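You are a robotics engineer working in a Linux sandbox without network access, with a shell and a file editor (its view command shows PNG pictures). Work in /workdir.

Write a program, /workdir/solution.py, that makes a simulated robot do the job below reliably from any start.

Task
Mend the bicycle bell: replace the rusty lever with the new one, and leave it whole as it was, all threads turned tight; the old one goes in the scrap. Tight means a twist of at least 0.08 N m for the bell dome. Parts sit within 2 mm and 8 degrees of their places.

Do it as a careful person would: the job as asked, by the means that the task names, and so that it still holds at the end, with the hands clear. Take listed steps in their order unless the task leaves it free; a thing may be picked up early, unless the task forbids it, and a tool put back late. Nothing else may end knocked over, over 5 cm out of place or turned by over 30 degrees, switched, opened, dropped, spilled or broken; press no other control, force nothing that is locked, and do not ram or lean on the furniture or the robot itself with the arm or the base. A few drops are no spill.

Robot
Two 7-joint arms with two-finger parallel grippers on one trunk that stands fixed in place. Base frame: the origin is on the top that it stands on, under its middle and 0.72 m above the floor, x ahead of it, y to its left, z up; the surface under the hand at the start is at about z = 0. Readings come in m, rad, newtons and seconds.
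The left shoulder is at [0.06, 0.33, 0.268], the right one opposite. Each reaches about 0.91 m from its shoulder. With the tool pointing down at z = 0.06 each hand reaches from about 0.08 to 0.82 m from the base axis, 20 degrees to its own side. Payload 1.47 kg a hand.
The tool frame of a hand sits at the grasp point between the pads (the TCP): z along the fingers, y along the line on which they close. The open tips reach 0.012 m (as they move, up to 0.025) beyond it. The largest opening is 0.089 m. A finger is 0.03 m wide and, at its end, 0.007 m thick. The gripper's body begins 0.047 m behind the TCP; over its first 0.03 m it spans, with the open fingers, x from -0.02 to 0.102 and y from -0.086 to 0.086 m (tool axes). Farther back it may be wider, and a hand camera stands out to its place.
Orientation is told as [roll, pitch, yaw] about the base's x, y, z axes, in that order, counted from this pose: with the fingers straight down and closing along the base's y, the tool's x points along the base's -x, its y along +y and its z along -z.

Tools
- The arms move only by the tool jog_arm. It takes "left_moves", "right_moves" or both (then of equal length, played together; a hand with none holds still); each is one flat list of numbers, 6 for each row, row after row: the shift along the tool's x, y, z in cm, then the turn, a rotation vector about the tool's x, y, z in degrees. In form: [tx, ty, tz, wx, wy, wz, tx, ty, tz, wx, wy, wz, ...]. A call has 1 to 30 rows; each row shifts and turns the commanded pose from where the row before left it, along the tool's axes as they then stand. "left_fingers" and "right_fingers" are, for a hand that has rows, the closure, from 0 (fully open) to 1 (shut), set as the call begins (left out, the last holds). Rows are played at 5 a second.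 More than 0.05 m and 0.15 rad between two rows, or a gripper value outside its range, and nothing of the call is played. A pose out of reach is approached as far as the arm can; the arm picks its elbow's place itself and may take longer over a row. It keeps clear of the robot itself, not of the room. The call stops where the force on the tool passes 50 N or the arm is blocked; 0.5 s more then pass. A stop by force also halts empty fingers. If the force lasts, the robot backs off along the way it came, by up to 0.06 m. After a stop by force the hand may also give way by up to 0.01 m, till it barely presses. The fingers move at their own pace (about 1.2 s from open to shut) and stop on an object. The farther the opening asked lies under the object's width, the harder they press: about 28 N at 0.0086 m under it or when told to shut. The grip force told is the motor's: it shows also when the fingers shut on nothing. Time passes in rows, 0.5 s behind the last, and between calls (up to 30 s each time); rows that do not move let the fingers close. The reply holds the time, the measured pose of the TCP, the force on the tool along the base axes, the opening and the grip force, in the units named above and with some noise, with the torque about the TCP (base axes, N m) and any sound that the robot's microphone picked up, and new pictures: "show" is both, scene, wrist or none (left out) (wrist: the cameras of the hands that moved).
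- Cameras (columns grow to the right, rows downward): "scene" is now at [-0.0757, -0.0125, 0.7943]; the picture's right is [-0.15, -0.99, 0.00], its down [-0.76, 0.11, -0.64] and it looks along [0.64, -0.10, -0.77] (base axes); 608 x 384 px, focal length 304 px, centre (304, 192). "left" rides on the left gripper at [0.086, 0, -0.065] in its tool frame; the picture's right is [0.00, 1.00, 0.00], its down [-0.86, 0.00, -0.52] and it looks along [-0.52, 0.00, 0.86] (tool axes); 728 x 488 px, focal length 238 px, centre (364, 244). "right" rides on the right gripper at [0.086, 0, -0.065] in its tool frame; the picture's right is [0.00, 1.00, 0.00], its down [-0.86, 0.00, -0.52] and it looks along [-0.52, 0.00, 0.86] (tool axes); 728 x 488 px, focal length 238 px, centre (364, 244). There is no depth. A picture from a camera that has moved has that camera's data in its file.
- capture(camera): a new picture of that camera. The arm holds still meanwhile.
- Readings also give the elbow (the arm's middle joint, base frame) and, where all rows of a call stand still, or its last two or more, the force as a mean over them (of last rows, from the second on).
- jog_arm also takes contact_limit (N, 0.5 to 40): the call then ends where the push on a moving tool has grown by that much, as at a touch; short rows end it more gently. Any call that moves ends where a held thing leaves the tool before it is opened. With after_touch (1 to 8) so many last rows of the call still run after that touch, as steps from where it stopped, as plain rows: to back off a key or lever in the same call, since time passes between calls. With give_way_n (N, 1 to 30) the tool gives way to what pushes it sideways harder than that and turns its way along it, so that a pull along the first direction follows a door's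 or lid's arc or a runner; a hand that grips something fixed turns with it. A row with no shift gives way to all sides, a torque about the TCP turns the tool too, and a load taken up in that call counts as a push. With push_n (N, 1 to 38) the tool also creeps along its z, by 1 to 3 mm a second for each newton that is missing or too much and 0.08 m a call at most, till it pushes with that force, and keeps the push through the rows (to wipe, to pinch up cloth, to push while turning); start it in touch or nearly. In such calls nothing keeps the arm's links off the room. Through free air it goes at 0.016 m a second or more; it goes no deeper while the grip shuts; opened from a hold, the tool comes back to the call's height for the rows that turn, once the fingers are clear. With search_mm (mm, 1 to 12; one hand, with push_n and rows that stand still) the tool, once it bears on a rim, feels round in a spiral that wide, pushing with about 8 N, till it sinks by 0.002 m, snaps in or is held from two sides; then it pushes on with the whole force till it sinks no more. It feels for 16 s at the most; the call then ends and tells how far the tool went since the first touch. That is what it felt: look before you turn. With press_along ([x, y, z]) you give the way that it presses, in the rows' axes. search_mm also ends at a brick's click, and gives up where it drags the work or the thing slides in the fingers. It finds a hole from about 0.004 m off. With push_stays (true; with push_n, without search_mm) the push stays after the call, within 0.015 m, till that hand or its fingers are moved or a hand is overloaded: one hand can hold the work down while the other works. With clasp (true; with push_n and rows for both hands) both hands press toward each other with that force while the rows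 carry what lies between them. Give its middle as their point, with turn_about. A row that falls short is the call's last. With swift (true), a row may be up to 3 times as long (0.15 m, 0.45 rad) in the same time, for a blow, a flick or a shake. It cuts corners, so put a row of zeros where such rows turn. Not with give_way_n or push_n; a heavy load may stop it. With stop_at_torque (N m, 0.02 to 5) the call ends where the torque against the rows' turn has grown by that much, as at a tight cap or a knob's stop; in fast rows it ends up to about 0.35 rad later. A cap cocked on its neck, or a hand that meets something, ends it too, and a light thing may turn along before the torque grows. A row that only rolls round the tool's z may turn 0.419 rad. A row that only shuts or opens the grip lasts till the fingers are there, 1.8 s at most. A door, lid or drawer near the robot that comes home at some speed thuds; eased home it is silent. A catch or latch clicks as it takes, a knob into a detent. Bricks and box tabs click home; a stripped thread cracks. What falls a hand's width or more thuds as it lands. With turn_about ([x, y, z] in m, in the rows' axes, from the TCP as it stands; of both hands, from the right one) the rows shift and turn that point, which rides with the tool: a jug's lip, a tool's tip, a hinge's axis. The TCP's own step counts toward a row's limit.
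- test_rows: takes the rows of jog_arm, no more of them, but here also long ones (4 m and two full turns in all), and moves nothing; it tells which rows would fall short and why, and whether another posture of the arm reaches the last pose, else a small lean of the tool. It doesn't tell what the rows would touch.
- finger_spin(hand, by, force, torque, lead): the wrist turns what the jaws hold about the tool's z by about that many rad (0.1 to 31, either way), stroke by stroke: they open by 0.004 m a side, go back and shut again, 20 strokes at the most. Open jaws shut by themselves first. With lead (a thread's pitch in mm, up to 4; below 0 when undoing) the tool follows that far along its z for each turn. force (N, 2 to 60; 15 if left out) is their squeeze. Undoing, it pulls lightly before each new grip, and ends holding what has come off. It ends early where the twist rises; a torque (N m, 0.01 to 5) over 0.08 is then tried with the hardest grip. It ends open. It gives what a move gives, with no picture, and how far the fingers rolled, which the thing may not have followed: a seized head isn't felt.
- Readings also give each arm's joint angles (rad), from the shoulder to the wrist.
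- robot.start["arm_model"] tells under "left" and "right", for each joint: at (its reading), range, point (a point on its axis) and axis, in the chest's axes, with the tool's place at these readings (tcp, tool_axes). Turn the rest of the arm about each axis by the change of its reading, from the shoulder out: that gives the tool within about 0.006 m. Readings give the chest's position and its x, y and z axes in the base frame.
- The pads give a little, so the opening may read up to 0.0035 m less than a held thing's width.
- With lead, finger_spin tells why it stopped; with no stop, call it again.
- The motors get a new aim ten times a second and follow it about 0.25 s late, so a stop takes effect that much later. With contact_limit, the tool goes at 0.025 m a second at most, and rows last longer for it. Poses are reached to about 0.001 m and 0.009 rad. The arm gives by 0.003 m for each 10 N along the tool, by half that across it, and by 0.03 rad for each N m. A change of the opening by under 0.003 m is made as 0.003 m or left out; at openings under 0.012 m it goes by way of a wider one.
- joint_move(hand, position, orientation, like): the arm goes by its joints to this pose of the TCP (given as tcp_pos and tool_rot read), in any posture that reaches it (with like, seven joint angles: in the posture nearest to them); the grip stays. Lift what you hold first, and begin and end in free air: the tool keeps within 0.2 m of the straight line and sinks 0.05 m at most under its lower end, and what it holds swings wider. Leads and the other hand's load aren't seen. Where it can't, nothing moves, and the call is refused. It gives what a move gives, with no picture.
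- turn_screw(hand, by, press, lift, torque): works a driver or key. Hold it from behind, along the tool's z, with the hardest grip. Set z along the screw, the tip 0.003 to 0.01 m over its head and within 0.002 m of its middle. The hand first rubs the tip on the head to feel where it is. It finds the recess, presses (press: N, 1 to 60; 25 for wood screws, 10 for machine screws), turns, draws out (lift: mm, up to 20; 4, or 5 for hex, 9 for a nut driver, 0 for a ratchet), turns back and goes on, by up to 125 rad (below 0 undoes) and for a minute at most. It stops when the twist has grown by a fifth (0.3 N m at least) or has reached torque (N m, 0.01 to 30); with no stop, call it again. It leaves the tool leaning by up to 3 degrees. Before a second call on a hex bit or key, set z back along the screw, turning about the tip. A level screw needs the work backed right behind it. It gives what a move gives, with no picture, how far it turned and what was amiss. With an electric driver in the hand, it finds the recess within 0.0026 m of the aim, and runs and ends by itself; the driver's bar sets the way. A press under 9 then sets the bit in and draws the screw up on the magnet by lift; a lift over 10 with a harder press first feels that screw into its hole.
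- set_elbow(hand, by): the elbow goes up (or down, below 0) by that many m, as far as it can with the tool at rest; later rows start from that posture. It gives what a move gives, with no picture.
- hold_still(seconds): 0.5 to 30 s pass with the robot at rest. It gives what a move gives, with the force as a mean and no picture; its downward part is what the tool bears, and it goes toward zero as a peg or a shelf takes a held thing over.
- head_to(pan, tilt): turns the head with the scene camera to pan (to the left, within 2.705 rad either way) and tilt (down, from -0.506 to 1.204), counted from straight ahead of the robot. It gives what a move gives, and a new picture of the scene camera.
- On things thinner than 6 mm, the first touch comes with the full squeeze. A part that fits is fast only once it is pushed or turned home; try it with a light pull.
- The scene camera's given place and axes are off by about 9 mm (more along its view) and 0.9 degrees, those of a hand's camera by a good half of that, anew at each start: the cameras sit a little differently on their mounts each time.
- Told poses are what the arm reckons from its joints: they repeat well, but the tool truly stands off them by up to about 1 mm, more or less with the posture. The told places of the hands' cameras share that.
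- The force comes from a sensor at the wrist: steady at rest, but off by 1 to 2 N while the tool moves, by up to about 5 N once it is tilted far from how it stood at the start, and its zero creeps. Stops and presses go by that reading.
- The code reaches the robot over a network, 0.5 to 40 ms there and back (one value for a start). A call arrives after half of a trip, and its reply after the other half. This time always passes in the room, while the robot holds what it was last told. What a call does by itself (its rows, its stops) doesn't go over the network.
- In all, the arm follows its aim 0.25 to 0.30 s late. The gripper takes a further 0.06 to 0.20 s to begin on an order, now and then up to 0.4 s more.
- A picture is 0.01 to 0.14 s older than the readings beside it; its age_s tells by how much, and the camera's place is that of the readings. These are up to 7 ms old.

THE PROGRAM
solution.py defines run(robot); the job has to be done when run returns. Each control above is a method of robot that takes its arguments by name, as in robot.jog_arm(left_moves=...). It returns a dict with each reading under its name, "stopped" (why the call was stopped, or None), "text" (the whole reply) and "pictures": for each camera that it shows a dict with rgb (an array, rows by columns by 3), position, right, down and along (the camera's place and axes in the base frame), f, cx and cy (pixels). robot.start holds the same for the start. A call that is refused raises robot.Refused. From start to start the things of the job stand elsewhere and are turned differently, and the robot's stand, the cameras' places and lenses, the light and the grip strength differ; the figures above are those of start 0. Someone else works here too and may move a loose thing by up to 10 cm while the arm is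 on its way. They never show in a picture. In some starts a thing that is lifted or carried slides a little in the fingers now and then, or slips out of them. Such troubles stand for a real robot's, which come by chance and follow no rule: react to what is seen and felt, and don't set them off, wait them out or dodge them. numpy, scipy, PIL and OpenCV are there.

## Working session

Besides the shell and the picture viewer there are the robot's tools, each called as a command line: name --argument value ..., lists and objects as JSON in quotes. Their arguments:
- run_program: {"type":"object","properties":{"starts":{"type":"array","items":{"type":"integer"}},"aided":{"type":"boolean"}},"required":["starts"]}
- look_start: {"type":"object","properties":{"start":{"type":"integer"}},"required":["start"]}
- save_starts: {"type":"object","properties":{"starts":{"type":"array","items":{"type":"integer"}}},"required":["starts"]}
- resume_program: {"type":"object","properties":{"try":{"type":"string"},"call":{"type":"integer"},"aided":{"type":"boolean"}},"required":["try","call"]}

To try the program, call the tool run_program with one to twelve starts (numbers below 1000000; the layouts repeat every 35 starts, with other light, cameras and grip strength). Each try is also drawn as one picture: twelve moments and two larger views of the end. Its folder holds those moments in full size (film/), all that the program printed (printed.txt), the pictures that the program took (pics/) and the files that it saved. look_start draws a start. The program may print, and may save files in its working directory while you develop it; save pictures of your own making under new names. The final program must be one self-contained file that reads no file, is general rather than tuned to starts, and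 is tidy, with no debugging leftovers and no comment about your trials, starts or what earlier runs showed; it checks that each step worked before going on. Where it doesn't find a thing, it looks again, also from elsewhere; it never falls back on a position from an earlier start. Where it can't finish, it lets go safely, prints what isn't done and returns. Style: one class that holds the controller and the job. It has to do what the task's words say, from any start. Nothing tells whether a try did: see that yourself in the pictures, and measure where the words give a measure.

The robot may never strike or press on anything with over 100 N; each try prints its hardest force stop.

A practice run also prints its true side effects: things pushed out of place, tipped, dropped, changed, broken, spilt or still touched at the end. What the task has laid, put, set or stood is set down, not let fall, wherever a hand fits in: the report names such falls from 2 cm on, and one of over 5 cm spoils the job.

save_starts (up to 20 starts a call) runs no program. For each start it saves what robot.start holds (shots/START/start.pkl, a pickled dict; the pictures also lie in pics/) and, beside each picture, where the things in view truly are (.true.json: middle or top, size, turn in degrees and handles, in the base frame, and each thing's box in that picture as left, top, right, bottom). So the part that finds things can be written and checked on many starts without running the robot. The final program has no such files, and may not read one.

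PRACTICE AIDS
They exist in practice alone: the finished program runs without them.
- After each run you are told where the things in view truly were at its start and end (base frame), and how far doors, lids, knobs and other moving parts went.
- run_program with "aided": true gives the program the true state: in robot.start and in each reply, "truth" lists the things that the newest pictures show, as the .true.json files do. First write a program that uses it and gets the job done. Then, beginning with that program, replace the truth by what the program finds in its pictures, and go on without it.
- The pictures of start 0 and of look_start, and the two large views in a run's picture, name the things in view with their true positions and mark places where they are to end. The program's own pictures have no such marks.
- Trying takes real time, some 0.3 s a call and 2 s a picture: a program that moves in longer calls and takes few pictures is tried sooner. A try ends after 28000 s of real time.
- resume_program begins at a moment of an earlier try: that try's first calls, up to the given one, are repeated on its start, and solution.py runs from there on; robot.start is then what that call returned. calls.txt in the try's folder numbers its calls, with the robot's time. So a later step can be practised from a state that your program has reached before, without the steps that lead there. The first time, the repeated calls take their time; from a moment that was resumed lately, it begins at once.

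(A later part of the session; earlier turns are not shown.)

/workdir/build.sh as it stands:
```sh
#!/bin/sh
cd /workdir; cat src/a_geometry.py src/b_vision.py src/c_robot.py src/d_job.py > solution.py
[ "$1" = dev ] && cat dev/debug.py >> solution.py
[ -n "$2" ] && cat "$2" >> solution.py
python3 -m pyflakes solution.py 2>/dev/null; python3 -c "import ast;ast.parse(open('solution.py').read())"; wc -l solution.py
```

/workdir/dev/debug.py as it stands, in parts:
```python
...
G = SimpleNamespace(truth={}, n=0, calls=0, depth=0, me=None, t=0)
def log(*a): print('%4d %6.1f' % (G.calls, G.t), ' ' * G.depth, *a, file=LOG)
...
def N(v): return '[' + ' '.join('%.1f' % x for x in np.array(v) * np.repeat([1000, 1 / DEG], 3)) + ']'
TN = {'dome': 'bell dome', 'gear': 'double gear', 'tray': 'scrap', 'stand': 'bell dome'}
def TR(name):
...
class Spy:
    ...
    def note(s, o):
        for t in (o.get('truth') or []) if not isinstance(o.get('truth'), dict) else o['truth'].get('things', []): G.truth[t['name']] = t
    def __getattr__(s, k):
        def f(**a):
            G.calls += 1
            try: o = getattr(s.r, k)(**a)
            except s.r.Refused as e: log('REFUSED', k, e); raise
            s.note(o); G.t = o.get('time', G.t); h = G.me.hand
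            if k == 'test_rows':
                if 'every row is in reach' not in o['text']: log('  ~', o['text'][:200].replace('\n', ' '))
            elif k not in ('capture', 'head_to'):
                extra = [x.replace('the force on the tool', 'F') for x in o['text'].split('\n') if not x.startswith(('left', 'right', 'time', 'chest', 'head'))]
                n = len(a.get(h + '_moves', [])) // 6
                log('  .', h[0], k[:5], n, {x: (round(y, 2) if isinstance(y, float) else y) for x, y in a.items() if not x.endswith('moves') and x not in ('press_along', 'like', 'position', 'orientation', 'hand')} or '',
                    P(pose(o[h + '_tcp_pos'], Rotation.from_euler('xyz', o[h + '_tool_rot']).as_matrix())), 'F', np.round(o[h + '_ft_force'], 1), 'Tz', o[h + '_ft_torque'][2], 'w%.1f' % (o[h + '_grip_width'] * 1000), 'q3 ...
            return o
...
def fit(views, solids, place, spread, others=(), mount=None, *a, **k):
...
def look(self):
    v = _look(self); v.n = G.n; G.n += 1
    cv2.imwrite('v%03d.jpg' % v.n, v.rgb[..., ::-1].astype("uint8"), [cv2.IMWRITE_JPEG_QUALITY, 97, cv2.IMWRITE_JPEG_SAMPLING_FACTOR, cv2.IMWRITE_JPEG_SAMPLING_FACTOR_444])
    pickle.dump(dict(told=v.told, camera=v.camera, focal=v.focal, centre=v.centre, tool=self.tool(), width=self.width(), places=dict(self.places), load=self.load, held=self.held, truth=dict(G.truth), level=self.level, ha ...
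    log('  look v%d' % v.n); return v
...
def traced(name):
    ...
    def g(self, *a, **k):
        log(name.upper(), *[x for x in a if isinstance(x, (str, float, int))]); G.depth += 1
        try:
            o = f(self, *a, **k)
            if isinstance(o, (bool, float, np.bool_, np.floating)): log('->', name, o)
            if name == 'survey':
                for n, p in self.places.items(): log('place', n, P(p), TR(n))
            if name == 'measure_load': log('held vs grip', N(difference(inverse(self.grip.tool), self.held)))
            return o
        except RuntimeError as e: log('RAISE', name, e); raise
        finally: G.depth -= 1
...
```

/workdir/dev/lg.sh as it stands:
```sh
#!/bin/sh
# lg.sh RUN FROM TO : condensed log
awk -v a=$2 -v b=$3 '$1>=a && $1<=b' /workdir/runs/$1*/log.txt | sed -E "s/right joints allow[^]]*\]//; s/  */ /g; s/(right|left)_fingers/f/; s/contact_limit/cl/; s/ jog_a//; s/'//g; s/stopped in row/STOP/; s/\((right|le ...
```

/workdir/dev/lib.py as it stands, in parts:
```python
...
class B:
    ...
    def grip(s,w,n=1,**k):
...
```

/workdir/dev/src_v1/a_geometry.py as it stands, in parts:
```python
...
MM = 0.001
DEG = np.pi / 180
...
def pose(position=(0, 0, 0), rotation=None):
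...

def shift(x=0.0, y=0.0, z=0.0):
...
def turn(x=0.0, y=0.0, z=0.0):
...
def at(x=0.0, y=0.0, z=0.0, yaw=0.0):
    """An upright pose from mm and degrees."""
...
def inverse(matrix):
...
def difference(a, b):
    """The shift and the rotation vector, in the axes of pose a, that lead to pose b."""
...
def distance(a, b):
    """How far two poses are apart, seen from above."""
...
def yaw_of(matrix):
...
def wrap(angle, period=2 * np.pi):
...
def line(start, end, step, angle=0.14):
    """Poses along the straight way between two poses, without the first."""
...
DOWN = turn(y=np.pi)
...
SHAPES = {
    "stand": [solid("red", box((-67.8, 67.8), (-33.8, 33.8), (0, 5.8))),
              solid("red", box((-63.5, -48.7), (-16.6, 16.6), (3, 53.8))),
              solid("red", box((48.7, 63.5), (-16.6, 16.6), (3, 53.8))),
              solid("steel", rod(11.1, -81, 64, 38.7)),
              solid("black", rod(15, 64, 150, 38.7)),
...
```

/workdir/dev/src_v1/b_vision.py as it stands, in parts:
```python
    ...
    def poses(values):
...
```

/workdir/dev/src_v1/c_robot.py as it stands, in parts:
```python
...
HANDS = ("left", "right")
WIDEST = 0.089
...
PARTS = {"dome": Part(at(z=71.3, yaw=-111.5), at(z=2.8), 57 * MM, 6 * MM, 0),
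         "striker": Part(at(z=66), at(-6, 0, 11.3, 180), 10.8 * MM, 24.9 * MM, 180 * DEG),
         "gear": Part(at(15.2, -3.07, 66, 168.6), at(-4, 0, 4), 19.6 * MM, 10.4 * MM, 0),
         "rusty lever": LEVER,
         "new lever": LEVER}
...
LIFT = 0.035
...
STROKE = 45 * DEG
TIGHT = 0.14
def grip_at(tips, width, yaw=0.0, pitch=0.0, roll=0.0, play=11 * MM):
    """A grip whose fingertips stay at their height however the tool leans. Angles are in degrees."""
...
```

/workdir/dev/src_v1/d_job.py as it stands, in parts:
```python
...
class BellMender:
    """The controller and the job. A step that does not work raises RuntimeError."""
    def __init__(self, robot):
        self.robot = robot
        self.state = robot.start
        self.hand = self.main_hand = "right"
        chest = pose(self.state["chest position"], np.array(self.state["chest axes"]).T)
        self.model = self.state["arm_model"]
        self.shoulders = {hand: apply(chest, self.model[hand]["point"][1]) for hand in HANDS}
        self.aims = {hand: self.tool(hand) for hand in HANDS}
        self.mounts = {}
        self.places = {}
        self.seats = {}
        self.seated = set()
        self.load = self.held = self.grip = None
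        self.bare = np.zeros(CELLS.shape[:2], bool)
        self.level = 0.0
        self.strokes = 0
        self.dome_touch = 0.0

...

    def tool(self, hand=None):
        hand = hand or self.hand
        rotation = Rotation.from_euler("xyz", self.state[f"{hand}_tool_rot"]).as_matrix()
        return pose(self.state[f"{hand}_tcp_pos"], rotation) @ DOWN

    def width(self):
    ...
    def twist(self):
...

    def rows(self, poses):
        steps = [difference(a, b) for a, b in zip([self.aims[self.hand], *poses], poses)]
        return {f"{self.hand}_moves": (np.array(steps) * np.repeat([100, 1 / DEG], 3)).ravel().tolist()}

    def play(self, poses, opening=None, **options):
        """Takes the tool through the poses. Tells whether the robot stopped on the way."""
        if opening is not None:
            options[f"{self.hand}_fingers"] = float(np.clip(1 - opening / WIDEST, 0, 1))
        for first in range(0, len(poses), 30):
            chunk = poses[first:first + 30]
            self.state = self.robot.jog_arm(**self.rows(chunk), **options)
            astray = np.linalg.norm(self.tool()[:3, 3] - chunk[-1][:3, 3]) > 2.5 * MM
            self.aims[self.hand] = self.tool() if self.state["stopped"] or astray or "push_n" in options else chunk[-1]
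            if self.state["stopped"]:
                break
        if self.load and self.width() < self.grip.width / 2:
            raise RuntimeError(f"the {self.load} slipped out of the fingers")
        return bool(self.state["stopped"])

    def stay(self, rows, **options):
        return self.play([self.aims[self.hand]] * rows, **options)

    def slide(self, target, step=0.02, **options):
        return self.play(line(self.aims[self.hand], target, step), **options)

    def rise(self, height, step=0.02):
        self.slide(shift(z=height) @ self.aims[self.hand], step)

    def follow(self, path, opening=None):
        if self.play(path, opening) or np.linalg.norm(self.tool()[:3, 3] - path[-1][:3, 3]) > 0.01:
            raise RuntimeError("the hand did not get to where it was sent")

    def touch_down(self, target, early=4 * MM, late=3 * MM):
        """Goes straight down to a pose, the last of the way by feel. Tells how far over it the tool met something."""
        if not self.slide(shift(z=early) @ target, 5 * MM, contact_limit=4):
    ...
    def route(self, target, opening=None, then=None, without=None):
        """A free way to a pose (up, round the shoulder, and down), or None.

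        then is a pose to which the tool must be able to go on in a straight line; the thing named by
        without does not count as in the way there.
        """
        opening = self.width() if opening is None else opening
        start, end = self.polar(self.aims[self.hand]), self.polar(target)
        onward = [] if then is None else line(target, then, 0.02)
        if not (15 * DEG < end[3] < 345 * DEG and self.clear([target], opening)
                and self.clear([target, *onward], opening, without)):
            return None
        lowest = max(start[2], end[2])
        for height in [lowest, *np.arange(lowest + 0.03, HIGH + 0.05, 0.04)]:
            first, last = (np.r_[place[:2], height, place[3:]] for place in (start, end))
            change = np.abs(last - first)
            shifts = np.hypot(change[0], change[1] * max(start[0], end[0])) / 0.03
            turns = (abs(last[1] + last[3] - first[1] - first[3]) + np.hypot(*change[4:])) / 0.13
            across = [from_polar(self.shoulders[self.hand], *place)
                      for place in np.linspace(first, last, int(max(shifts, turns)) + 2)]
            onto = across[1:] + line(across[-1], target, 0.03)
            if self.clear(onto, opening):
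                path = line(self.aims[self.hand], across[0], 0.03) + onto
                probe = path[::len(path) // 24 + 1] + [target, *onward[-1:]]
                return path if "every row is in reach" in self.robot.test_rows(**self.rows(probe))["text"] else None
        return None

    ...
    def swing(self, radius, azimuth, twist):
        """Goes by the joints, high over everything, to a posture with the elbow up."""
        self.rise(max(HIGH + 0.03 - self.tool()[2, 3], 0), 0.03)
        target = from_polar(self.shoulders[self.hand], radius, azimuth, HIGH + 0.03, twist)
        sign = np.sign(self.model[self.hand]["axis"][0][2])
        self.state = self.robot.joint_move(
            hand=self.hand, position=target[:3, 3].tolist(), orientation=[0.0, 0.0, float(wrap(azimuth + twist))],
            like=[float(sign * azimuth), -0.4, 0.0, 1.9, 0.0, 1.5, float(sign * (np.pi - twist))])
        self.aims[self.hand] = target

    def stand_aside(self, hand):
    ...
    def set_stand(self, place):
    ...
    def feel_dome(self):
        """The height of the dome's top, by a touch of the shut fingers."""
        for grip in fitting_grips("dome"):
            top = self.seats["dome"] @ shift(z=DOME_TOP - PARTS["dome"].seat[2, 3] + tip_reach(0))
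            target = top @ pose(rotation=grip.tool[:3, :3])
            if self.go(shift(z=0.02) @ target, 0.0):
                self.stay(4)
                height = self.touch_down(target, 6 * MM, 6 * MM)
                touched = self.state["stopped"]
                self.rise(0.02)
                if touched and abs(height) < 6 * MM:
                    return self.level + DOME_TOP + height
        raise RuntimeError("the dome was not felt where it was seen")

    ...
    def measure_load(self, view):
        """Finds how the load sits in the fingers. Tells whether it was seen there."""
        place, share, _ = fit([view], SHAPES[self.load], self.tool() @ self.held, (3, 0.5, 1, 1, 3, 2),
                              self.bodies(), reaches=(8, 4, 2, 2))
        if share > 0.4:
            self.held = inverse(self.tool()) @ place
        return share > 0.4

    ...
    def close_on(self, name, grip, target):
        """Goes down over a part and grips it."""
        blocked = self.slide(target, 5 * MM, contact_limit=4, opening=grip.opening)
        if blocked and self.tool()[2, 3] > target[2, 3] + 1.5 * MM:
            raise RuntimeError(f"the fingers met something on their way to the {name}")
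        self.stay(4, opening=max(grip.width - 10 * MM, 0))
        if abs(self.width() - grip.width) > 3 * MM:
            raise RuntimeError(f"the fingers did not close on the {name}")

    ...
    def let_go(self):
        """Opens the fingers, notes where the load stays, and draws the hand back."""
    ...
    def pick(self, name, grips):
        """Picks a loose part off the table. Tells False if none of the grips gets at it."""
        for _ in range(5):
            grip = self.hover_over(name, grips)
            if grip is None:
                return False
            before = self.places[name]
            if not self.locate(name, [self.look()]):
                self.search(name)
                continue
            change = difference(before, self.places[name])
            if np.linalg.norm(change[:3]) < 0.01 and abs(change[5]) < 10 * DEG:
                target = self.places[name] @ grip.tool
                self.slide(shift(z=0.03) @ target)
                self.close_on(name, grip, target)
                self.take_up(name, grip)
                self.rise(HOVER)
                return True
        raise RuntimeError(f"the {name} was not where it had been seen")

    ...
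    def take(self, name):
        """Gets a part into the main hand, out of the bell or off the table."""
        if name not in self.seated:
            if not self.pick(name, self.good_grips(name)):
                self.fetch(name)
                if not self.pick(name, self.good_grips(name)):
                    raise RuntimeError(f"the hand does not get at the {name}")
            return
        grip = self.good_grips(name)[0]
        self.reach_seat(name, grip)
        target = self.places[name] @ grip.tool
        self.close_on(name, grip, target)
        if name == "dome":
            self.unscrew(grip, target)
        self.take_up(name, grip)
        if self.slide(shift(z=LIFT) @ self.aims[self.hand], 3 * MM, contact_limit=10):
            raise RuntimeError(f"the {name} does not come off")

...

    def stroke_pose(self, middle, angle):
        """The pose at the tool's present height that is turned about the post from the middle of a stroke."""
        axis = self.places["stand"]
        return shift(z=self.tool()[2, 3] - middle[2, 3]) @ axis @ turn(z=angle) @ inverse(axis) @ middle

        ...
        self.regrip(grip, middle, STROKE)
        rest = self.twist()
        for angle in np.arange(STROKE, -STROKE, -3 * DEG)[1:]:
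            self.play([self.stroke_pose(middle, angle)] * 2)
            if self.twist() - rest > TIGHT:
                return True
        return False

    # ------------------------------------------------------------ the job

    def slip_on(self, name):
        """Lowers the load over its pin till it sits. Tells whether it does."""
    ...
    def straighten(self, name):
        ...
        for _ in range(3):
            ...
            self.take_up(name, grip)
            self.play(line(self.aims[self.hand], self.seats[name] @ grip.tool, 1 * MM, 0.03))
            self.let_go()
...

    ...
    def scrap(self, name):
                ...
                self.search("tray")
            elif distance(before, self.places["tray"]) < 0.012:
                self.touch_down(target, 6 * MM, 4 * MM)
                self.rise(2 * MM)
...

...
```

resume_program --try "015_start0" --call 125 --aided true

```text
start 0: the program ran to its end; ended at 320 s after 87 calls; force stops 0; side effects: none; picture: runs/016_start0/film.png
truly, at the start (base frame, m): new lever middle [0.392, -0.171, 0.007], turned 112.0 degrees; bell dome middle [0.55, -0.07, 0.084], turned 0.0 degrees; rusty lever middle [0.544, -0.098, 0.073], turned 0.0 degrees; bikebell scrap top [0.81, -0.06, 0.004], turned 0.0 degrees; leaflet middle [0.628, 0.165, 0.133], turned 5.0 degrees
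truly, at the end (base frame, m): new lever middle [0.392, -0.171, 0.007], turned 112.0 degrees; double gear middle [0.565, -0.073, 0.072], turned -16.0 degrees; striker middle [0.517, -0.17, 0.009], turned 0.0 degrees; bell dome middle [0.609, -0.17, 0.013], turned -37.0 degrees; rusty lever middle [0.544, -0.098, 0.073], turned 0.0 degrees; bikebell scrap top [0.81, -0.06, 0.004], turned 0.0 degrees; leaflet middle [0.628, 0.165, 0.133], turned 5.0 degrees; scrap middle [0.81, -0.06, 0.012], turned 0.0 degrees; leaflet middle [0.45, 0.551, 0.133], turned 180.0 degrees
tool 0.0 before 0.0 gripped 0.0 lifted 0.0 rel 0.0 after 0.0 0.02 lever 0.0
tool -3.4 before 0.0 gripped 0.0 lifted 0.0 rel 3.4 after 0.0 0.02 lever 0.0
tool -7.4 before 0.0 gripped 0.0 lifted 0.0 rel 7.4 after 0.0 0.0196 lever 0.0
tool -11.4 before 0.0 gripped 1.0 lifted 1.0 rel 12.4 after 1.0 0.0196 lever 0.0
tool -15.4 before 1.0 gripped 1.0 lifted 1.0 rel 16.4 after 1.0 0.0193 lever 0.0
tool -19.4 before 1.0 gripped 1.0 lifted 1.0 rel 20.4 after 1.0 0.0193 lever 0.0
tool -23.4 before 1.0 gripped 1.0 lifted 1.0 rel 24.4 after 1.0 0.0196 lever 0.0
tool -27.4 before 1.0 gripped 1.0 lifted 1.0 rel 28.4 after 0.0 0.0196 lever 0.0
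tool -23.4 before 0.0 gripped 0.0 lifted 0.0 rel 23.4 after 0.0 0.0196 lever 0.0
tool -15.4 before 0.0 gripped 0.0 lifted 0.0 rel 15.4 after 0.0 0.0193 lever 0.0
tool -7.4 before 0.0 gripped 1.0 lifted 1.0 rel 8.4 after 1.0 0.0196 lever 0.0
tool 0.0 before 1.0 gripped 1.0 lifted 1.0 rel 1.0 after 1.0 0.02 lever 0.0
tool 4.6 before 1.0 gripped -2.0 lifted -2.0 rel -6.6 after -17.0 0.02 lever 0.0
tool 8.6 before -17.0 gripped -16.0 lifted -16.0 rel -24.6 after -16.0 0.0196 lever 0.0
```

```bash
cd /workdir; cat > dev/x_gear.py <<'E'
def run(robot):
    r = Spy(robot); m = BellMender(r); m.set_stand(at(551.5, -69.6, 0.3, -0.2))
    part = PARTS['gear']; seat = m.seats['gear']
    m.slide(shift(z=.06) @ seat @ grip_at(part.tips, part.width).tool, opening=.03)
    m.look(); Y = lambda: G.truth['double gear']['yaw']
    for rel in (11.4, 0, -6, -12, 6, 18, 24, 11.4):
        y = 11.4 - rel + Y()
        g = grip_at(at(yaw=y) @ at(-6, 0, 4.5), part.width); t = seat @ g.tool
        m.slide(shift(z=.01) @ t, opening=.03); m.slide(t, .005, contact_limit=4)
        o = [Y()]; m.stay(4, opening=.01); o.append(Y()); w = m.width()
        m.rise(.006, .003); o.append(Y()); m.rise(.01, .003); o.append(Y()); m.rise(.03); m.rise(-.03); o.append(Y()); m.stay(10); o.append(Y()); w2 = m.width()
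        m.slide(t, .002, contact_limit=3); o.append(Y())
        if m.tool()[2, 3] > t[2, 3] + .001: m.stay(10, push_n=4, give_way_n=1)
        o.append(Y()); m.stay(3, opening=.03); o.append(Y()); m.aims['right'] = m.tool()
        print('rel', rel, 'yaw', np.array(o) - o[0], w, w2)
        g = grip_at(at(yaw=11.4 + Y()) @ at(-6, 0, 4.5), part.width); m.slide(seat @ g.tool); m.stay(4, opening=.01); m.slide(seat @ grip_at(at(yaw=11.4) @ at(-6, 0, 4.5), part.width).tool); m.stay(3, opening=.03)
E
./build.sh dev dev/x_gear.py
```

```text
1234 solution.py
```

resume_program --try "015_start0" --call 125 --aided true

```text
start 0: the program ran to its end; ended at 389 s after 118 calls; force stops 0; side effects: none; picture: runs/017_start0/film.png
truly, at the start (base frame, m): new lever middle [0.392, -0.171, 0.007], turned 112.0 degrees; bell dome middle [0.55, -0.07, 0.084], turned 0.0 degrees; rusty lever middle [0.544, -0.098, 0.073], turned 0.0 degrees; bikebell scrap top [0.81, -0.06, 0.004], turned 0.0 degrees; leaflet middle [0.628, 0.165, 0.133], turned 5.0 degrees
truly, at the end (base frame, m): new lever middle [0.392, -0.171, 0.007], turned 112.0 degrees; double gear middle [0.565, -0.073, 0.072], turned 0.0 degrees; striker middle [0.517, -0.17, 0.009], turned 0.0 degrees; bell dome middle [0.609, -0.17, 0.013], turned -37.0 degrees; rusty lever middle [0.544, -0.098, 0.073], turned 1.0 degrees; leaflet middle [0.628, 0.165, 0.133], turned 5.0 degrees; scrap middle [0.81, -0.06, 0.012], turned 0.0 degrees; leaflet middle [0.45, 0.551, 0.133], turned 180.0 degrees
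rel 11.4 yaw [0. 0. 0. 0. 0. 0. 0. 1. 1.] 0.0196 0.0196
rel 0 yaw [0. 1. 1. 1. 1. 1. 1. 1. 2.] 0.02 0.02
rel -6 yaw [ 0. -1. -1. -1. -1. -1. -1. -1. -1.] 0.0196 0.0196
rel -12 yaw [ 0.  0.  0.  0.  0.  0.  0. -1. -1.] 0.0196 0.0196
rel 6 yaw [0. 0. 0. 0. 0. 0. 0. 0. 0.] 0.02 0.02
rel 18 yaw [0. 0. 0. 0. 0. 0. 0. 0. 0.] 0.0187 0.0187
rel 24 yaw [ 0. -6. -6. -6. -6. -6. -6. -6. -6.] 0.0187 0.0187
rel 11.4 yaw [0. 0. 0. 0. 0. 0. 0. 0. 1.] 0.0196 0.0196
```

```bash
cd /workdir; python3 - <<'E'
import re
s=open('src/d_job.py').read()
def rep(a,b,n=1):
    global s
    assert s.count(a)>=1,a
    s=s.replace(a,b)
rep('''        self.aims = {hand: self.tool(hand) for hand in HANDS}\n''','')
rep('''    def tool(self, hand=None):
        hand = hand or self.hand
        rotation = Rotation.from_euler("xyz", self.state[f"{hand}_tool_rot"]).as_matrix()
        return pose(self.state[f"{hand}_tcp_pos"], rotation) @ DOWN
''','''    def tool(self):
        rotation = Rotation.from_euler("xyz", self.state[f"{self.hand}_tool_rot"]).as_matrix()
        return pose(self.state[f"{self.hand}_tcp_pos"], rotation) @ DOWN
''')
a=s.index('    def rows(self, poses):'); b=s.index('    def follow(self')
s=s[:a]+'''    def rows(self, poses):
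        """The steps that lead from where the tool is through the poses."""
        return [difference(a, b) for a, b in zip([self.tool(), *poses], poses)]

    def moves(self, rows):
        return {f"{self.hand}_moves": (np.array(rows) * np.repeat([100, 1 / DEG], 3)).ravel().tolist()}

    def jog(self, rows, opening=None, **options):
        """Plays rows of steps. Tells whether the robot stopped on the way."""
        if opening is not None:
            options[f"{self.hand}_fingers"] = float(np.clip(1 - opening / WIDEST, 0, 1))
        for first in range(0, len(rows), 30):
            self.state = self.robot.jog_arm(**self.moves(rows[first:first + 30]), **options)
            if self.state["stopped"]:
                break
        if self.load and self.width() < self.grip.width / 2:
            raise RuntimeError(f"the {self.load} slipped out of the fingers")
        return bool(self.state["stopped"])

    def stay(self, rows=1, **options):
        return self.jog(np.zeros((rows, 6)), **options)

    def slide(self, target, step=0.02, **options):
        return self.jog(self.rows(line(self.tool(), target, step)), **options)

    def rise(self, height, step=0.02, **options):
        return self.slide(shift(z=height) @ self.tool(), step, **options)

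    def spin(self, angle, step=22.5 * DEG, **options):
        """Sets the fingers, then turns the upright tool about its axis, anticlockwise seen from above."""
        count = int(np.ceil(abs(angle) / step - 0.05))
        return self.jog([np.zeros(6)] + [np.eye(6)[5] * -angle / max(count, 1)] * count, **options)

'''+s[b:]
rep('if self.play(path, opening) or','if self.jog(self.rows(path), opening) or')
rep('self.robot.test_rows(**self.rows(probe))["text"] else None','verdict else None')
rep('''                return path if "every''','''                verdict = self.robot.test_rows(**self.moves(self.rows(probe)))["text"]
                return path if "every''')
rep('''        self.aims[self.hand] = target\n''','')
rep('self.slide(shift(z=LIFT) @ self.aims[self.hand], 3 * MM, contact_limit=10)','self.rise(LIFT, 5 * MM, contact_limit=10)')
rep('self.play(line(self.aims[self.hand], self.seats[name] @ grip.tool, 1 * MM, 0.03))','self.jog(self.rows(line(self.tool(), self.seats[name] @ inverse(self.held), 1 * MM, 0.03)))')
a=s.index('    def stroke_pose('); b=s.index('    # ------------------------------------------------------------ the job')
s=s[:a]+'''    def wind_back(self, grip, angle):
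        """Lets go of the dome and turns the hand to the start of a stroke."""
        start = self.seats["dome"] @ turn(z=angle) @ grip.tool
        self.spin(wrap(yaw_of(start) - yaw_of(self.tool())), opening=grip.opening)
        if np.linalg.norm(difference(self.tool(), start)[:3]) > 0.7 * MM:
            self.slide(start)

    def stroke(self, grip, angle, step=22.5 * DEG, **options):
        """Grips the dome and turns it. Tells whether the robot stopped on the way."""
        before = yaw_of(self.tool())
        stopped = self.spin(angle, step, opening=grip.width - 10 * MM, **options)
        if abs(self.width() - grip.width) > 3 * MM:
            raise RuntimeError("the fingers do not hold the dome")
        self.undone += wrap(yaw_of(self.tool()) - before)
        return stopped

    def unscrew(self, grip):
        """Turns the dome stroke by stroke till a light pull lifts it."""
        for _ in range(40):
            self.wind_back(grip, -STROKE)
            self.stroke(grip, 2 * STROKE)
            if not self.rise(4 * MM, 1.1 * MM, contact_limit=2.5):
                self.places["dome"] = self.tool() @ inverse(grip.tool) @ turn(z=self.undone - STROKE)
                return
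        raise RuntimeError("the dome does not come off")

    def screw_on(self, grip):
        """Turns the dome down its thread, more slowly near the end, till it is tight."""
        for count in range(40):
            self.wind_back(grip, STROKE)
            step = 22.5 * DEG if count and self.undone > 6 * STROKE else 7.5 * DEG
            press = {} if count else {"push_n": 3}
            if self.stroke(grip, -2 * STROKE, step, stop_at_torque=0.07, **press) and self.tighten(grip):
                return
        raise RuntimeError("the dome does not get tight")

    def tighten(self, grip):
        """Turns the dome on in small steps till the twist is well over what is asked. Tells whether it got there."""
        self.wind_back(grip, STROKE)
        rest = self.twist()
        for _ in range(25):
            self.stroke(grip, -3 * DEG, 3 * DEG)
            if self.twist() - rest > TIGHT:
                return True
        return False

'''+s[b:]
s=s.replace('self.aims[self.hand]','self.tool()')
rep('self.strokes = 0\n','self.undone = 0.0\n')
rep('''        self.close_on(name, grip, target)
        if name == "dome":
            self.unscrew(grip, target)''','''        self.close_on(name, grip, target)
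        if name == "dome":
            self.unscrew(grip)''')
rep('''        if name == "dome":
            self.screw_on()
        self.let_go()''','''        if name == "dome":
            self.load, self.places[name] = None, self.seats[name]
            self.screw_on(self.grip)
            self.load = name
        self.let_go()''')
rep('self.stay(4, opening=','self.stay(opening=')
rep('self.stay(4)\n','self.stay(2)\n')
rep('''                self.touch_down(target, 6 * MM, 4 * MM)''','''                self.touch_down(pose(self.places["tray"][:3, 3] - before[:3, 3]) @ target, 6 * MM, 4 * MM)''')
rep('''distance(before, self.places["tray"]) < 0.012''','''distance(before, self.places["tray"]) < 0.015''')
rep('''        place, share, _ = fit([view], SHAPES[self.load], self.tool() @ self.held, (3, 0.5, 1, 1, 3, 2),''','''        place, share, _ = fit([view], SHAPES[self.load], self.tool() @ self.held, (3, 0.5, 1, 0.5, 1, 2),''')
open('src/d_job.py','w').write(s)
s=open('dev/debug.py').read()
rep('''G.truth[t['name']] = t
''','''s.one(t)
    def one(s, t):
        n = t['name']
        if n == 'leaflet' and t['yaw'] == 180 or 'centre' not in t: return
        o = G.truth.get(n); G.truth[n] = t; m = G.me
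        if o and m and n != TN.get(m.load, m.load):
            d = np.linalg.norm(np.subtract(o['centre'], t['centre'])); a = abs(wrap(o['yaw'] - t['yaw'], 360))
            if (d > .0025 or a > 2.5 or abs(o['tilt'] - t['tilt']) > 3) and not (n == 'bell dome' and d < .004): log('  MOVED', n, o['centre'], o['yaw'], o['tilt'], '->', t['centre'], t['yaw'], t['tilt'])
''')
rep("log('held vs grip', N(difference(inverse(self.grip.tool), self.held)))","log('held vs grip', N(difference(inverse(self.grip.tool), self.held)))")
rep("(' '.join(extra))[:230])","(' '.join(extra))[:230], TR(G.me.load) if G.me.load else '')")
open('dev/debug.py','w').write(s)
E
./build.sh dev
```

```text
1226 solution.py
```

run_program --starts '[1,2,9,27]' --aided true

```text
start 1: the program ran to its end; ended at 255 s after 172 calls; force stops 0; side effects: bikebell lever is still touched; picture: runs/018_start1/film.png
truly, at the start (base frame, m): new lever middle [0.214, -0.209, 0.007], turned -155.0 degrees; bell dome middle [0.28, -0.3, 0.084], turned -90.0 degrees; rusty lever middle [0.252, -0.294, 0.073], turned -90.0 degrees; bikebell scrap top [0.29, -0.56, 0.004], turned -90.0 degrees; scrap middle [0.29, -0.56, 0.012], turned -90.0 degrees; leaflet middle [0.56, -0.322, 0.133], turned -75.0 degrees
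truly, at the end (base frame, m): new lever middle [0.242, -0.304, 0.073], turned -91.0 degrees; striker middle [0.37, -0.209, 0.009], turned -89.0 degrees; bell dome middle [0.381, -0.301, 0.013], turned -41.0 degrees; rusty lever middle [0.284, -0.554, 0.011], turned -150.0 degrees; bikebell scrap top [0.29, -0.56, 0.004], turned -90.0 degrees; scrap middle [0.29, -0.56, 0.012], turned -90.0 degrees; leaflet middle [0.56, -0.322, 0.133], turned -75.0 degrees
CRASH RuntimeError('the new lever does not go onto its pin')

start 2: the program ran to its end; ended at 245 s after 159 calls; force stops 0; side effects: bikebell lever is still touched; picture: runs/018_start2/film.png
truly, at the start (base frame, m): new lever middle [0.538, 0.091, 0.007], turned -49.0 degrees; bell dome middle [0.509, 0.269, 0.084], turned 45.0 degrees; rusty lever middle [0.525, 0.245, 0.073], turned 45.0 degrees; bikebell scrap top [0.686, 0.46, 0.004], turned 45.0 degrees; leaflet middle [0.365, 0.476, 0.133], turned 58.0 degrees
truly, at the end (base frame, m): new lever middle [0.525, 0.245, 0.073], turned 48.0 degrees; double gear middle [0.451, 0.12, 0.006], turned 45.0 degrees; striker middle [0.401, 0.19, 0.009], turned 45.0 degrees; bell dome middle [0.502, 0.389, 0.013], turned 53.0 degrees; rusty lever middle [0.68, 0.453, 0.011], turned -66.0 degrees; bikebell scrap top [0.686, 0.46, 0.004], turned 45.0 degrees; leaflet middle [0.365, 0.476, 0.133], turned 58.0 degrees; scrap middle [0.686, 0.46, 0.012], turned 45.0 degrees
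CRASH RuntimeError('the new lever does not go onto its pin')

start 9: the program ran to its end; ended at 49 s after 32 calls; force stops 0; side effects: none; picture: runs/018_start9/film.png
truly, at the start (base frame, m): new lever middle [0.156, -0.311, 0.007], turned -177.0 degrees; bell dome middle [0.28, -0.3, 0.084], turned -90.0 degrees; rusty lever middle [0.252, -0.294, 0.073], turned -90.0 degrees; bikebell scrap top [0.29, -0.56, 0.004], turned -90.0 degrees; leaflet middle [0.475, -0.264, 0.133], turned -95.0 degrees; scrap middle [0.29, -0.56, 0.012], turned -90.0 degrees
truly, at the end (base frame, m): new lever middle [0.156, -0.311, 0.007], turned -177.0 degrees; bell dome middle [0.28, -0.3, 0.084], turned -90.0 degrees; bikebell scrap top [0.29, -0.56, 0.004], turned -90.0 degrees; leaflet middle [0.475, -0.264, 0.133], turned -95.0 degrees; scrap middle [0.29, -0.56, 0.012], turned -90.0 degrees
CRASH RuntimeError('the hand does not get at the dome')

start 27: the program ran to its end; ended at 218 s after 142 calls; force stops 0; side effects: bikebell leaflet is still touched; picture: runs/018_start27/film.png
truly, at the start (base frame, m): new lever middle [0.551, -0.063, 0.007], turned 119.0 degrees; bell dome middle [0.438, 0.127, 0.084], turned 45.0 degrees; rusty lever middle [0.454, 0.104, 0.073], turned 45.0 degrees; bikebell scrap top [0.615, 0.318, 0.004], turned 45.0 degrees; leaflet middle [0.212, 0.237, 0.133], turned 43.0 degrees
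truly, at the end (base frame, m): new lever middle [0.551, -0.063, 0.007], turned 119.0 degrees; double gear middle [0.33, 0.05, 0.006], turned 46.0 degrees; striker middle [0.469, 0.02, 0.009], turned 45.0 degrees; bell dome middle [0.55, 0.069, 0.013], turned 49.0 degrees; rusty lever middle [0.623, 0.32, 0.011], turned 74.0 degrees; bikebell scrap top [0.615, 0.318, 0.004], turned 45.0 degrees; scrap middle [0.615, 0.318, 0.012], turned 45.0 degrees; leaflet middle [0.217, 0.227, 0.133], turned 45.0 degrees
CRASH RuntimeError('the hand did not get to where it was sent')
```

```bash
cd /workdir; tail -qn1 runs/018*/log.txt; echo; dev/lg.sh 018_start1 140 172 210 | grep -v '^ *File\|^ *$'|tail -42; echo;  dev/lg.sh 018_start2/ 147 160 230 2>/dev/null; awk '$1>=147 && $1<=160' runs/018_start2/log.txt | cut -c1-230 | sed 's/  */ /g'|grep -v '^ *File'
```

```text
 172  255.1  END real 271 s cpu 12
 159  245.1  END real 260 s cpu 11
 142  218.2  END real 229 s cpu 11
  32   49.4  END real 58 s cpu 10

 149 213.9 held vs grip [-1.2 0.8 1.3 -0.1 -0.2 -1.5]
 150 215.0 . r 2 (287.9 -134.7 59.1 y97.0 t15.4) F [ 0.4 0. -0.3] Tz -0.04 w7.1 q3 0.10 TRUE [0.283, -0.152, 0.035] y-153.0 t1
 151 216.5 . r 5 {cl: 4} (288.0 -134.3 35.2 y97.0 t15.3) F [ 0.4 0. -0.3] Tz -0.03 w7.1 q3 0.10 TRUE [0.283, -0.152, 0.012] y-153.0 t0
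 152 218.3 . r 12 {cl: 2} (287.6 -133.4 31.0 y96.5 t15.4) F [ 0.2 -0.1 0.4] Tz -0.03 w7.1 q3 0.10 STOP 6 : F changed by as much as was asked; the commanded pose now lies on the rows line, as far along as the to
 152 218.3 LET_GO
 153 219.3 . r 1 {f: 0.8} (287.6 -133.4 31.0 y96.6 t15.4) F [ 0.3 0. -0.1] Tz -0.03 w18.0 q3 0.10 
 154 220.3 . r 2 (287.8 -133.7 41.5 y96.6 t15.3) F [0.3 0.1 0. ] Tz -0.03 w18.0 q3 0.10 
 155 221.4 . r 3 (287.4 -133.4 91.0 y96.6 t15.3) F [ 0.2 0.1 -0.4] Tz -0.04 w18.0 q3 0.11 
 155 221.4 PICK new lever
 157 223.3 . r 6 {f: 0.8} (288.1 -133.4 91.4 y95.5 t5.8) F [ 0.2 0. -0.2] Tz -0.02 w18.0 q3 -0.11 
 158 223.3 look v17
 158 223.3 LOCATE new lever
 158 223.3 fit new lever v17 share 0.89 (290.2 -158.2 -0.4 y95.3 t0.0) moved [1.8 -0.3 0.0 0.0 0.0 0.1] TRUE [0.283, -0.151, 0.007] y-154.0 t0
 158 223.3 -> locate True
 159 224.3 . r 2 (287.0 -130.6 59.8 y95.0 t6.3) F [0.4 0.3 0.2] Tz 0.0 w18.0 q3 -0.12 
 159 224.3 CLOSE_ON new lever
 160 226.1 . r 6 {cl: 4, f: 0.8} (288.4 -131.2 30.7 y95.5 t6.0) F [0.2 0. 0. ] Tz -0.01 w18.0 q3 -0.13 
 161 227.5 . r 1 {f: 1.0} (288.4 -131.1 30.7 y95.5 t6.0) F [0.2 0.1 0. ] Tz -0.01 w6.8 q3 -0.13 
 162 228.8 . r 4 (288.1 -130.5 91.3 y95.5 t6.0) F [ 0.1 0. -0.2] Tz -0.02 w6.8 q3 -0.12 TRUE [0.283, -0.15, 0.068] y-155.0 t0
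 162 228.8 -> pick True
 163 228.8 look v18
 163 228.8 MEASURE_LOAD
 163 228.8 fit new lever v18 share 0.68 (290.7 -158.8 61.6 y93.6 t0.4) moved [-1.3 0.2 1.4 -0.0 -0.4 -1.7] TRUE [0.283, -0.15, 0.068] y-155.0 t0
 163 228.8 -> measure_load True
 163 228.8 held vs grip [-1.1 0.2 1.5 0.2 -0.4 -1.9]
 165 232.4 . r 14 (234.1 -283.3 129.9 y161.9 t5.6) F [ 0.5 0.8 -0.4] Tz -0.01 w6.8 q3 -0.49 TRUE [0.25, -0.296, 0.106] y-88.0 t0
 166 232.4 look v19
 166 232.4 MEASURE_LOAD
 166 232.4 fit new lever v19 share 0.83 (262.4 -291.9 100.6 y159.7 t0.1) moved [-0.9 -0.8 0.2 0.1 -0.1 -0.4] TRUE [0.25, -0.296, 0.106] y-88.0 t0
 166 232.4 -> measure_load True
 166 232.4 held vs grip [-2.0 -0.6 1.7 0.2 -0.5 -2.2]
 166 232.4 SLIP_ON new lever
 167 234.1 . r 5 (232.9 -284.8 107.0 y161.9 t5.6) F [ 0. 0. -0.1] Tz -0.01 w6.8 q3 -0.53 TRUE [0.249, -0.297, 0.084] y-88.0 t0
 168 235.8 . r 14 {cl: 1.5} (233.0 -284.6 104.5 y161.9 t5.6) F [0. 0.1 0.4] Tz -0.02 w6.8 q3 -0.53 STOP 6 : F changed by as much as was asked; the commanded pose now lies on the rows line, as far along as the t
 169 239.3 . r 15 {push_n: 4, give_way_n: 1} (233.2 -285.1 103.8 y162.0 t4.4) F [-0.7 1.4 5.1] Tz 0.01 w6.8 q3 -0.52 TRUE [0.25, -0.297, 0.081] y-88.0 t2
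 170 242.7 . r 14 {push_n: 4, give_way_n: 1} (232.0 -284.8 103.8 y162.0 t4.4) F [0.9 0.4 2.6] Tz 0.0 w6.8 q3 -0.52 TRUE [0.249, -0.297, 0.081] y-88.0 t2
 171 252.7 . r 5 {push_n: 5, search_mm: 3} (226.9 -290.8 96.6 y159.1 t6.1) F [0.2 0.1 0.4] Tz -0.01 w6.8 q3 -0.52 the right tool went since the first touch: [-0.0052, -0.006, -0.0072] STOP 5 : it sank and bears
 172 255.1 . r 9 {push_n: 4, give_way_n: 1} (226.3 -291.0 96.3 y159.1 t5.9) F [0.7 0.5 2.8] Tz -0.01 w6.8 q3 -0.51 TRUE [0.242, -0.304, 0.073] y-91.0 t1
 172 255.1 -> slip_on False
 172 255.1 RAISE install the new lever does not go onto its pin
 172 255.1 CRASH Traceback (most recent call last):
 172 255.1 END real 271 s cpu 12

 147 222.6 . l jog_a 7 {'contact_limit': 4, 'left_fingers': 0.8} (515.0 90.6 28.7 y-159.7 t0.4) F [0.2 0. 0.1] Tz 0.02 w17.8 q3 0.24 
 148 224.0 . l jog_a 1 {'left_fingers': 1.0} (515.2 90.5 29.6 y-159.7 t0.4) F [0.1 0.1 0.3] Tz 0.01 w7.3 q3 0.24 
 149 225.4 . l jog_a 4 (514.7 90.7 90.0 y-159.7 t0.4) F [ 0.1 0. -0.1] Tz 0.01 w7.3 q3 0.27 TRUE [0.537, 0.091, 0.067] y-50.0 t0
 149 225.4 -> pick True
 150 225.4 look v16
 150 225.4 MEASURE_LOAD
 150 225.4 fit new lever v16 share 0.79 (544.3 101.3 60.9 y-161.6 t0.6) moved [-1.7 0.2 1.0 -0.1 -0.6 -1.9] TRUE [0.537, 0.091, 0.067] y-50.0 t0
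 150 225.4 -> measure_load True
 150 225.4 held vs grip [-1.7 0.2 0.8 -0.3 -0.2 -2.0]
 152 229.5 . l jog_a 17 (530.0 222.7 128.3 y-63.5 t0.7) F [ 0. -0.2 0.1] Tz 0.01 w6.6 q3 0.00 TRUE [0.527, 0.245, 0.106] y46.0 t1
 153 229.5 look v17
 153 229.5 MEASURE_LOAD
 153 229.5 fit new lever v17 share 0.76 (515.6 251.6 100.1 y-66.6 t0.4) moved [-0.5 -0.6 0.6 0.1 0.0 -1.1] TRUE [0.527, 0.245, 0.106] y46.0 t1
 153 229.5 -> measure_load True
 153 229.5 held vs grip [-2.2 -0.3 1.4 -0.2 -0.2 -3.1]
 153 229.5 SLIP_ON new lever
 154 231.2 . l jog_a 5 (530.8 222.6 106.1 y-62.6 t0.3) F [ 0.2 -0.4 0. ] Tz 0.01 w6.6 q3 0.00 TRUE [0.527, 0.245, 0.084] y47.0 t1
 155 232.8 . l jog_a 14 {'contact_limit': 1.5} (531.0 222.4 103.2 y-62.6 t0.4) F [ 0.1 -0.3 0.7] Tz 0.02 w6.6 q3 0.00 stopped in row 6 (left hand): F changed by as much as was asked; the commanded pose now lies on the row's
 156 236.4 . l jog_a 15 {'push_n': 4, 'give_way_n': 1} (531.3 222.6 102.7 y-62.0 t1.3) F [-0.1 -0.1 3.7] Tz 0.02 w6.6 q3 -0.01 TRUE [0.527, 0.245, 0.081] y48.0 t2
 157 239.7 . l jog_a 14 {'push_n': 4, 'give_way_n': 1} (531.4 222.5 102.7 y-62.0 t1.4) F [-0.8 0. 5.3] Tz 0.03 w6.6 q3 -0.01 TRUE [0.527, 0.245, 0.081] y48.0 t2
 158 242.8 . l jog_a 5 {'push_n': 5, 'search_mm': 3} (528.8 223.2 95.5 y-62.2 t0.5) F [-0.3 0.2 0.7] Tz 0.02 w6.6 q3 -0.00 the left tool went since the first touch: [-0.0028, 0.0008, -0.0071] stopped in row 5 (left hand): 
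 159 245.1 . l jog_a 9 {'push_n': 4, 'give_way_n': 1} (528.7 223.2 95.5 y-62.2 t0.6) F [-0.4 -0.4 4.8] Tz 0.02 w6.6 q3 -0.00 TRUE [0.525, 0.245, 0.073] y48.0 t1
 159 245.1 -> slip_on False
 159 245.1 RAISE install the new lever does not go onto its pin
 159 245.1 CRASH Traceback (most recent call last):
 159 245.1 END real 260 s cpu 11
```

```bash
cd /workdir; dev/lg.sh 018_start9 28 33 200; dev/lg.sh 018_start27 136 143 300; grep -h 'place leaflet' runs/018*/log.txt; grep -h MOVED runs/018*/log.txt
```

```text
 28 44.5 . r 24 {f: 1.0} (279.7 -300.9 141.5 y158.4 t6.0) F [0. 0.1 0.2] Tz 0.01 w0.0 q3 -0.55 
 29 45.4 . r 2 (279.6 -300.9 141.4 y158.4 t6.1) F [-0.1 -0.1 -0.1] Tz 0.01 w0.0 q3 -0.54 
 30 46.5 . r 3 {cl: 4} (279.6 -301.1 127.1 y158.4 t6.0) F [-0.2 -0.3 0.3] Tz 0.02 w0.0 q3 -0.57 
 31 48.6 . r 13 {cl: 2} (280.6 -300.9 121.8 y158.4 t6.1) F [-0.2 -0.5 1. ] Tz 0.02 w0.0 q3 -0.58 STOP 8 : F changed by as much as was asked; the commanded pose now lies on the rows line, as far along 
 32 49.4 . r 1 (279.9 -301.0 142.3 y158.4 t6.2) F [-0.3 -0.5 -0.1] Tz 0.01 w0.0 q3 -0.53 
 32 49.4 -> feel_dome 0.09720000000000001
 32 49.4 fit bell v6 share 0.88 (280.1 -300.9 0.6 y-90.2 t0.0) moved [0.0 -0.0 0.0 0.0 0.0 -0.0] mount [0.5 3.6 1.7 -0.1 0.3 0.1] 
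 32 49.4 LOCATE tray
 32 49.4 fit tray v2 share 0.79 (289.1 -565.1 0.6 y89.8 t0.0) moved [-3.2 -0.2 0.0 0.0 0.0 -0.2] TRUE [0.29, -0.56, 0.012] y-90.0 t0
 32 49.4 fit tray v3 share 0.76 (290.4 -564.2 0.6 y89.8 t0.0) moved [-5.8 1.4 0.0 0.0 0.0 -0.2] TRUE [0.29, -0.56, 0.012] y-90.0 t0
 32 49.4 fit tray v4 share 0.10 (254.1 -560.5 0.6 y88.8 t0.0) moved [2.2 0.2 0.0 0.0 0.0 -1.2] TRUE [0.29, -0.56, 0.012] y-90.0 t0
 32 49.4 -> locate True
 32 49.4 LOCATE new lever
 32 49.4 fit new lever v6 share 0.74 (157.9 -321.7 0.6 y69.8 t0.0) moved [-0.7 -0.4 0.0 0.0 0.0 -0.2] TRUE [0.156, -0.311, 0.007] y-177.0 t0
 32 49.4 fit new lever v5 share 0.86 (158.0 -321.9 0.6 y70.9 t0.0) moved [-0.1 0.3 0.0 0.0 0.0 0.9] TRUE [0.156, -0.311, 0.007] y-177.0 t0
 32 49.4 fit new lever v3 share 0.96 (159.3 -321.6 0.6 y71.3 t0.0) moved [-1.1 -0.3 0.0 0.0 0.0 1.3] TRUE [0.156, -0.311, 0.007] y-177.0 t0
 32 49.4 -> locate True
 32 49.4 place stand (280.1 -300.9 0.6 y-90.2 t0.0) TRUE [0.28, -0.3, 0.084] y-90.0 t0
 32 49.4 place rusty lever (262.3 -293.8 66.6 y158.3 t0.0) TRUE [0.252, -0.294, 0.073] y-90.0 t0
 32 49.4 place gear (276.9 -316.1 66.6 y78.4 t0.0) 
 32 49.4 place striker (280.1 -300.9 66.6 y-90.2 t0.0) 
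 32 49.4 place dome (280.1 -300.9 71.9 y158.3 t0.0) TRUE [0.28, -0.3, 0.084] y-90.0 t0
 32 49.4 place leaflet (580.0 -440.0 -0.1 y-18.0 t0.0) TRUE [0.475, -0.264, 0.133] y-95.0 t0
 32 49.4 place tray (289.1 -565.1 0.6 y89.8 t0.0) TRUE [0.29, -0.56, 0.012] y-90.0 t0
 32 49.4 place new lever (159.3 -321.6 0.6 y71.3 t0.0) TRUE [0.156, -0.311, 0.007] y-177.0 t0
 32 49.4 SET_ASIDE dome
 32 49.4 TAKE dome
 32 49.4 REACH_SEAT dome
 32 49.4 RAISE reach_seat the hand does not get at the dome
 32 49.4 RAISE take the hand does not get at the dome
 32 49.4 RAISE set_aside the hand does not get at the dome
 32 49.4 CRASH Traceback (most recent call last):
 32 49.4 END real 58 s cpu 10
 136 205.4 MOVED rusty lever [0.623, 0.32, 0.015] 74.0 3 -> [0.623, 0.32, 0.011] 74.0 0
 136 206.3 . l 1 {f: 0.8} (636.1 302.3 38.4 y-36.0 t0.0) F [-0.3 0. -0.4] Tz 0.01 w17.9 q3 0.01 
 137 207.5 . l 3 (635.8 302.2 48.7 y-36.0 t0.1) F [-0.1 -0.2 -0.2] Tz 0.01 w17.9 q3 0.01 
 138 208.6 . l 3 (635.9 302.0 98.6 y-36.0 t0.0) F [-0.2 0.2 0.2] Tz 0.0 w17.9 q3 0.01 
 139 208.6 look v14
 139 208.6 INSTALL new lever
 139 208.6 TAKE new lever
 139 208.6 PICK new lever
 141 208.6 MOVED leaflet [0.212, 0.237, 0.133] 43.0 0 -> [0.216, 0.233, 0.133] 44.0 0
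 141 215.4 . l 30 {f: 0.8} (619.9 52.9 99.1 y110.2 t0.0) F [ 0. -0.2 -0.2] Tz 0.01 w17.9 q3 0.70 
 142 215.4 MOVED leaflet [0.216, 0.233, 0.133] 44.0 0 -> [0.217, 0.227, 0.133] 45.0 0
 142 218.2 . l 15 {f: 0.8} (589.3 -33.2 100.1 y35.7 t0.2) F [ 0. -0.4 -0.3] Tz 0.01 w17.9 q3 0.90 the left upper arm leant on something, up to 17 N stops so far: 1 STOP 12 : the arm was blocked (upper arm on something outside); the commanded pose is now the measured one 
 142 218.2 RAISE pick the hand did not get to where it was sent
 142 218.2 RAISE take the hand did not get to where it was sent
 142 218.2 RAISE install the hand did not get to where it was sent
 142 218.2 CRASH Traceback (most recent call last):
 142 218.2 END real 229 s cpu 11
  34   48.3   place leaflet (560.0 -310.0 -0.1 y-75.0 t0.0) TRUE [0.56, -0.322, 0.133] y-75.0 t0
  35   56.8   place leaflet (360.0 470.0 0.1 y57.0 t0.0) TRUE [0.365, 0.476, 0.133] y58.0 t0
  35   55.0   place leaflet (240.0 410.0 0.1 y126.0 t0.0) TRUE [0.212, 0.237, 0.133] y43.0 t0
  32   49.4   place leaflet (580.0 -440.0 -0.1 y-18.0 t0.0) TRUE [0.475, -0.264, 0.133] y-95.0 t0
  81  122.5       MOVED bell dome [0.28, -0.3, 0.086] -86.0 0 -> [0.28, -0.3, 0.09] -87.0 0
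 105  155.9       MOVED striker [0.37, -0.21, 0.009] -89.0 4 -> [0.37, -0.209, 0.009] -89.0 0
 136  198.9      MOVED rusty lever [0.284, -0.554, 0.014] -150.0 1 -> [0.284, -0.554, 0.011] -150.0 0
  81  133.5       MOVED bell dome [0.439, 0.127, 0.086] 45.0 0 -> [0.44, 0.128, 0.09] 45.0 0
 136  205.4      MOVED rusty lever [0.623, 0.32, 0.015] 74.0 3 -> [0.623, 0.32, 0.011] 74.0 0
 141  208.6       MOVED leaflet [0.212, 0.237, 0.133] 43.0 0 -> [0.216, 0.233, 0.133] 44.0 0
 142  215.4       MOVED leaflet [0.216, 0.233, 0.133] 44.0 0 -> [0.217, 0.227, 0.133] 45.0 0
```

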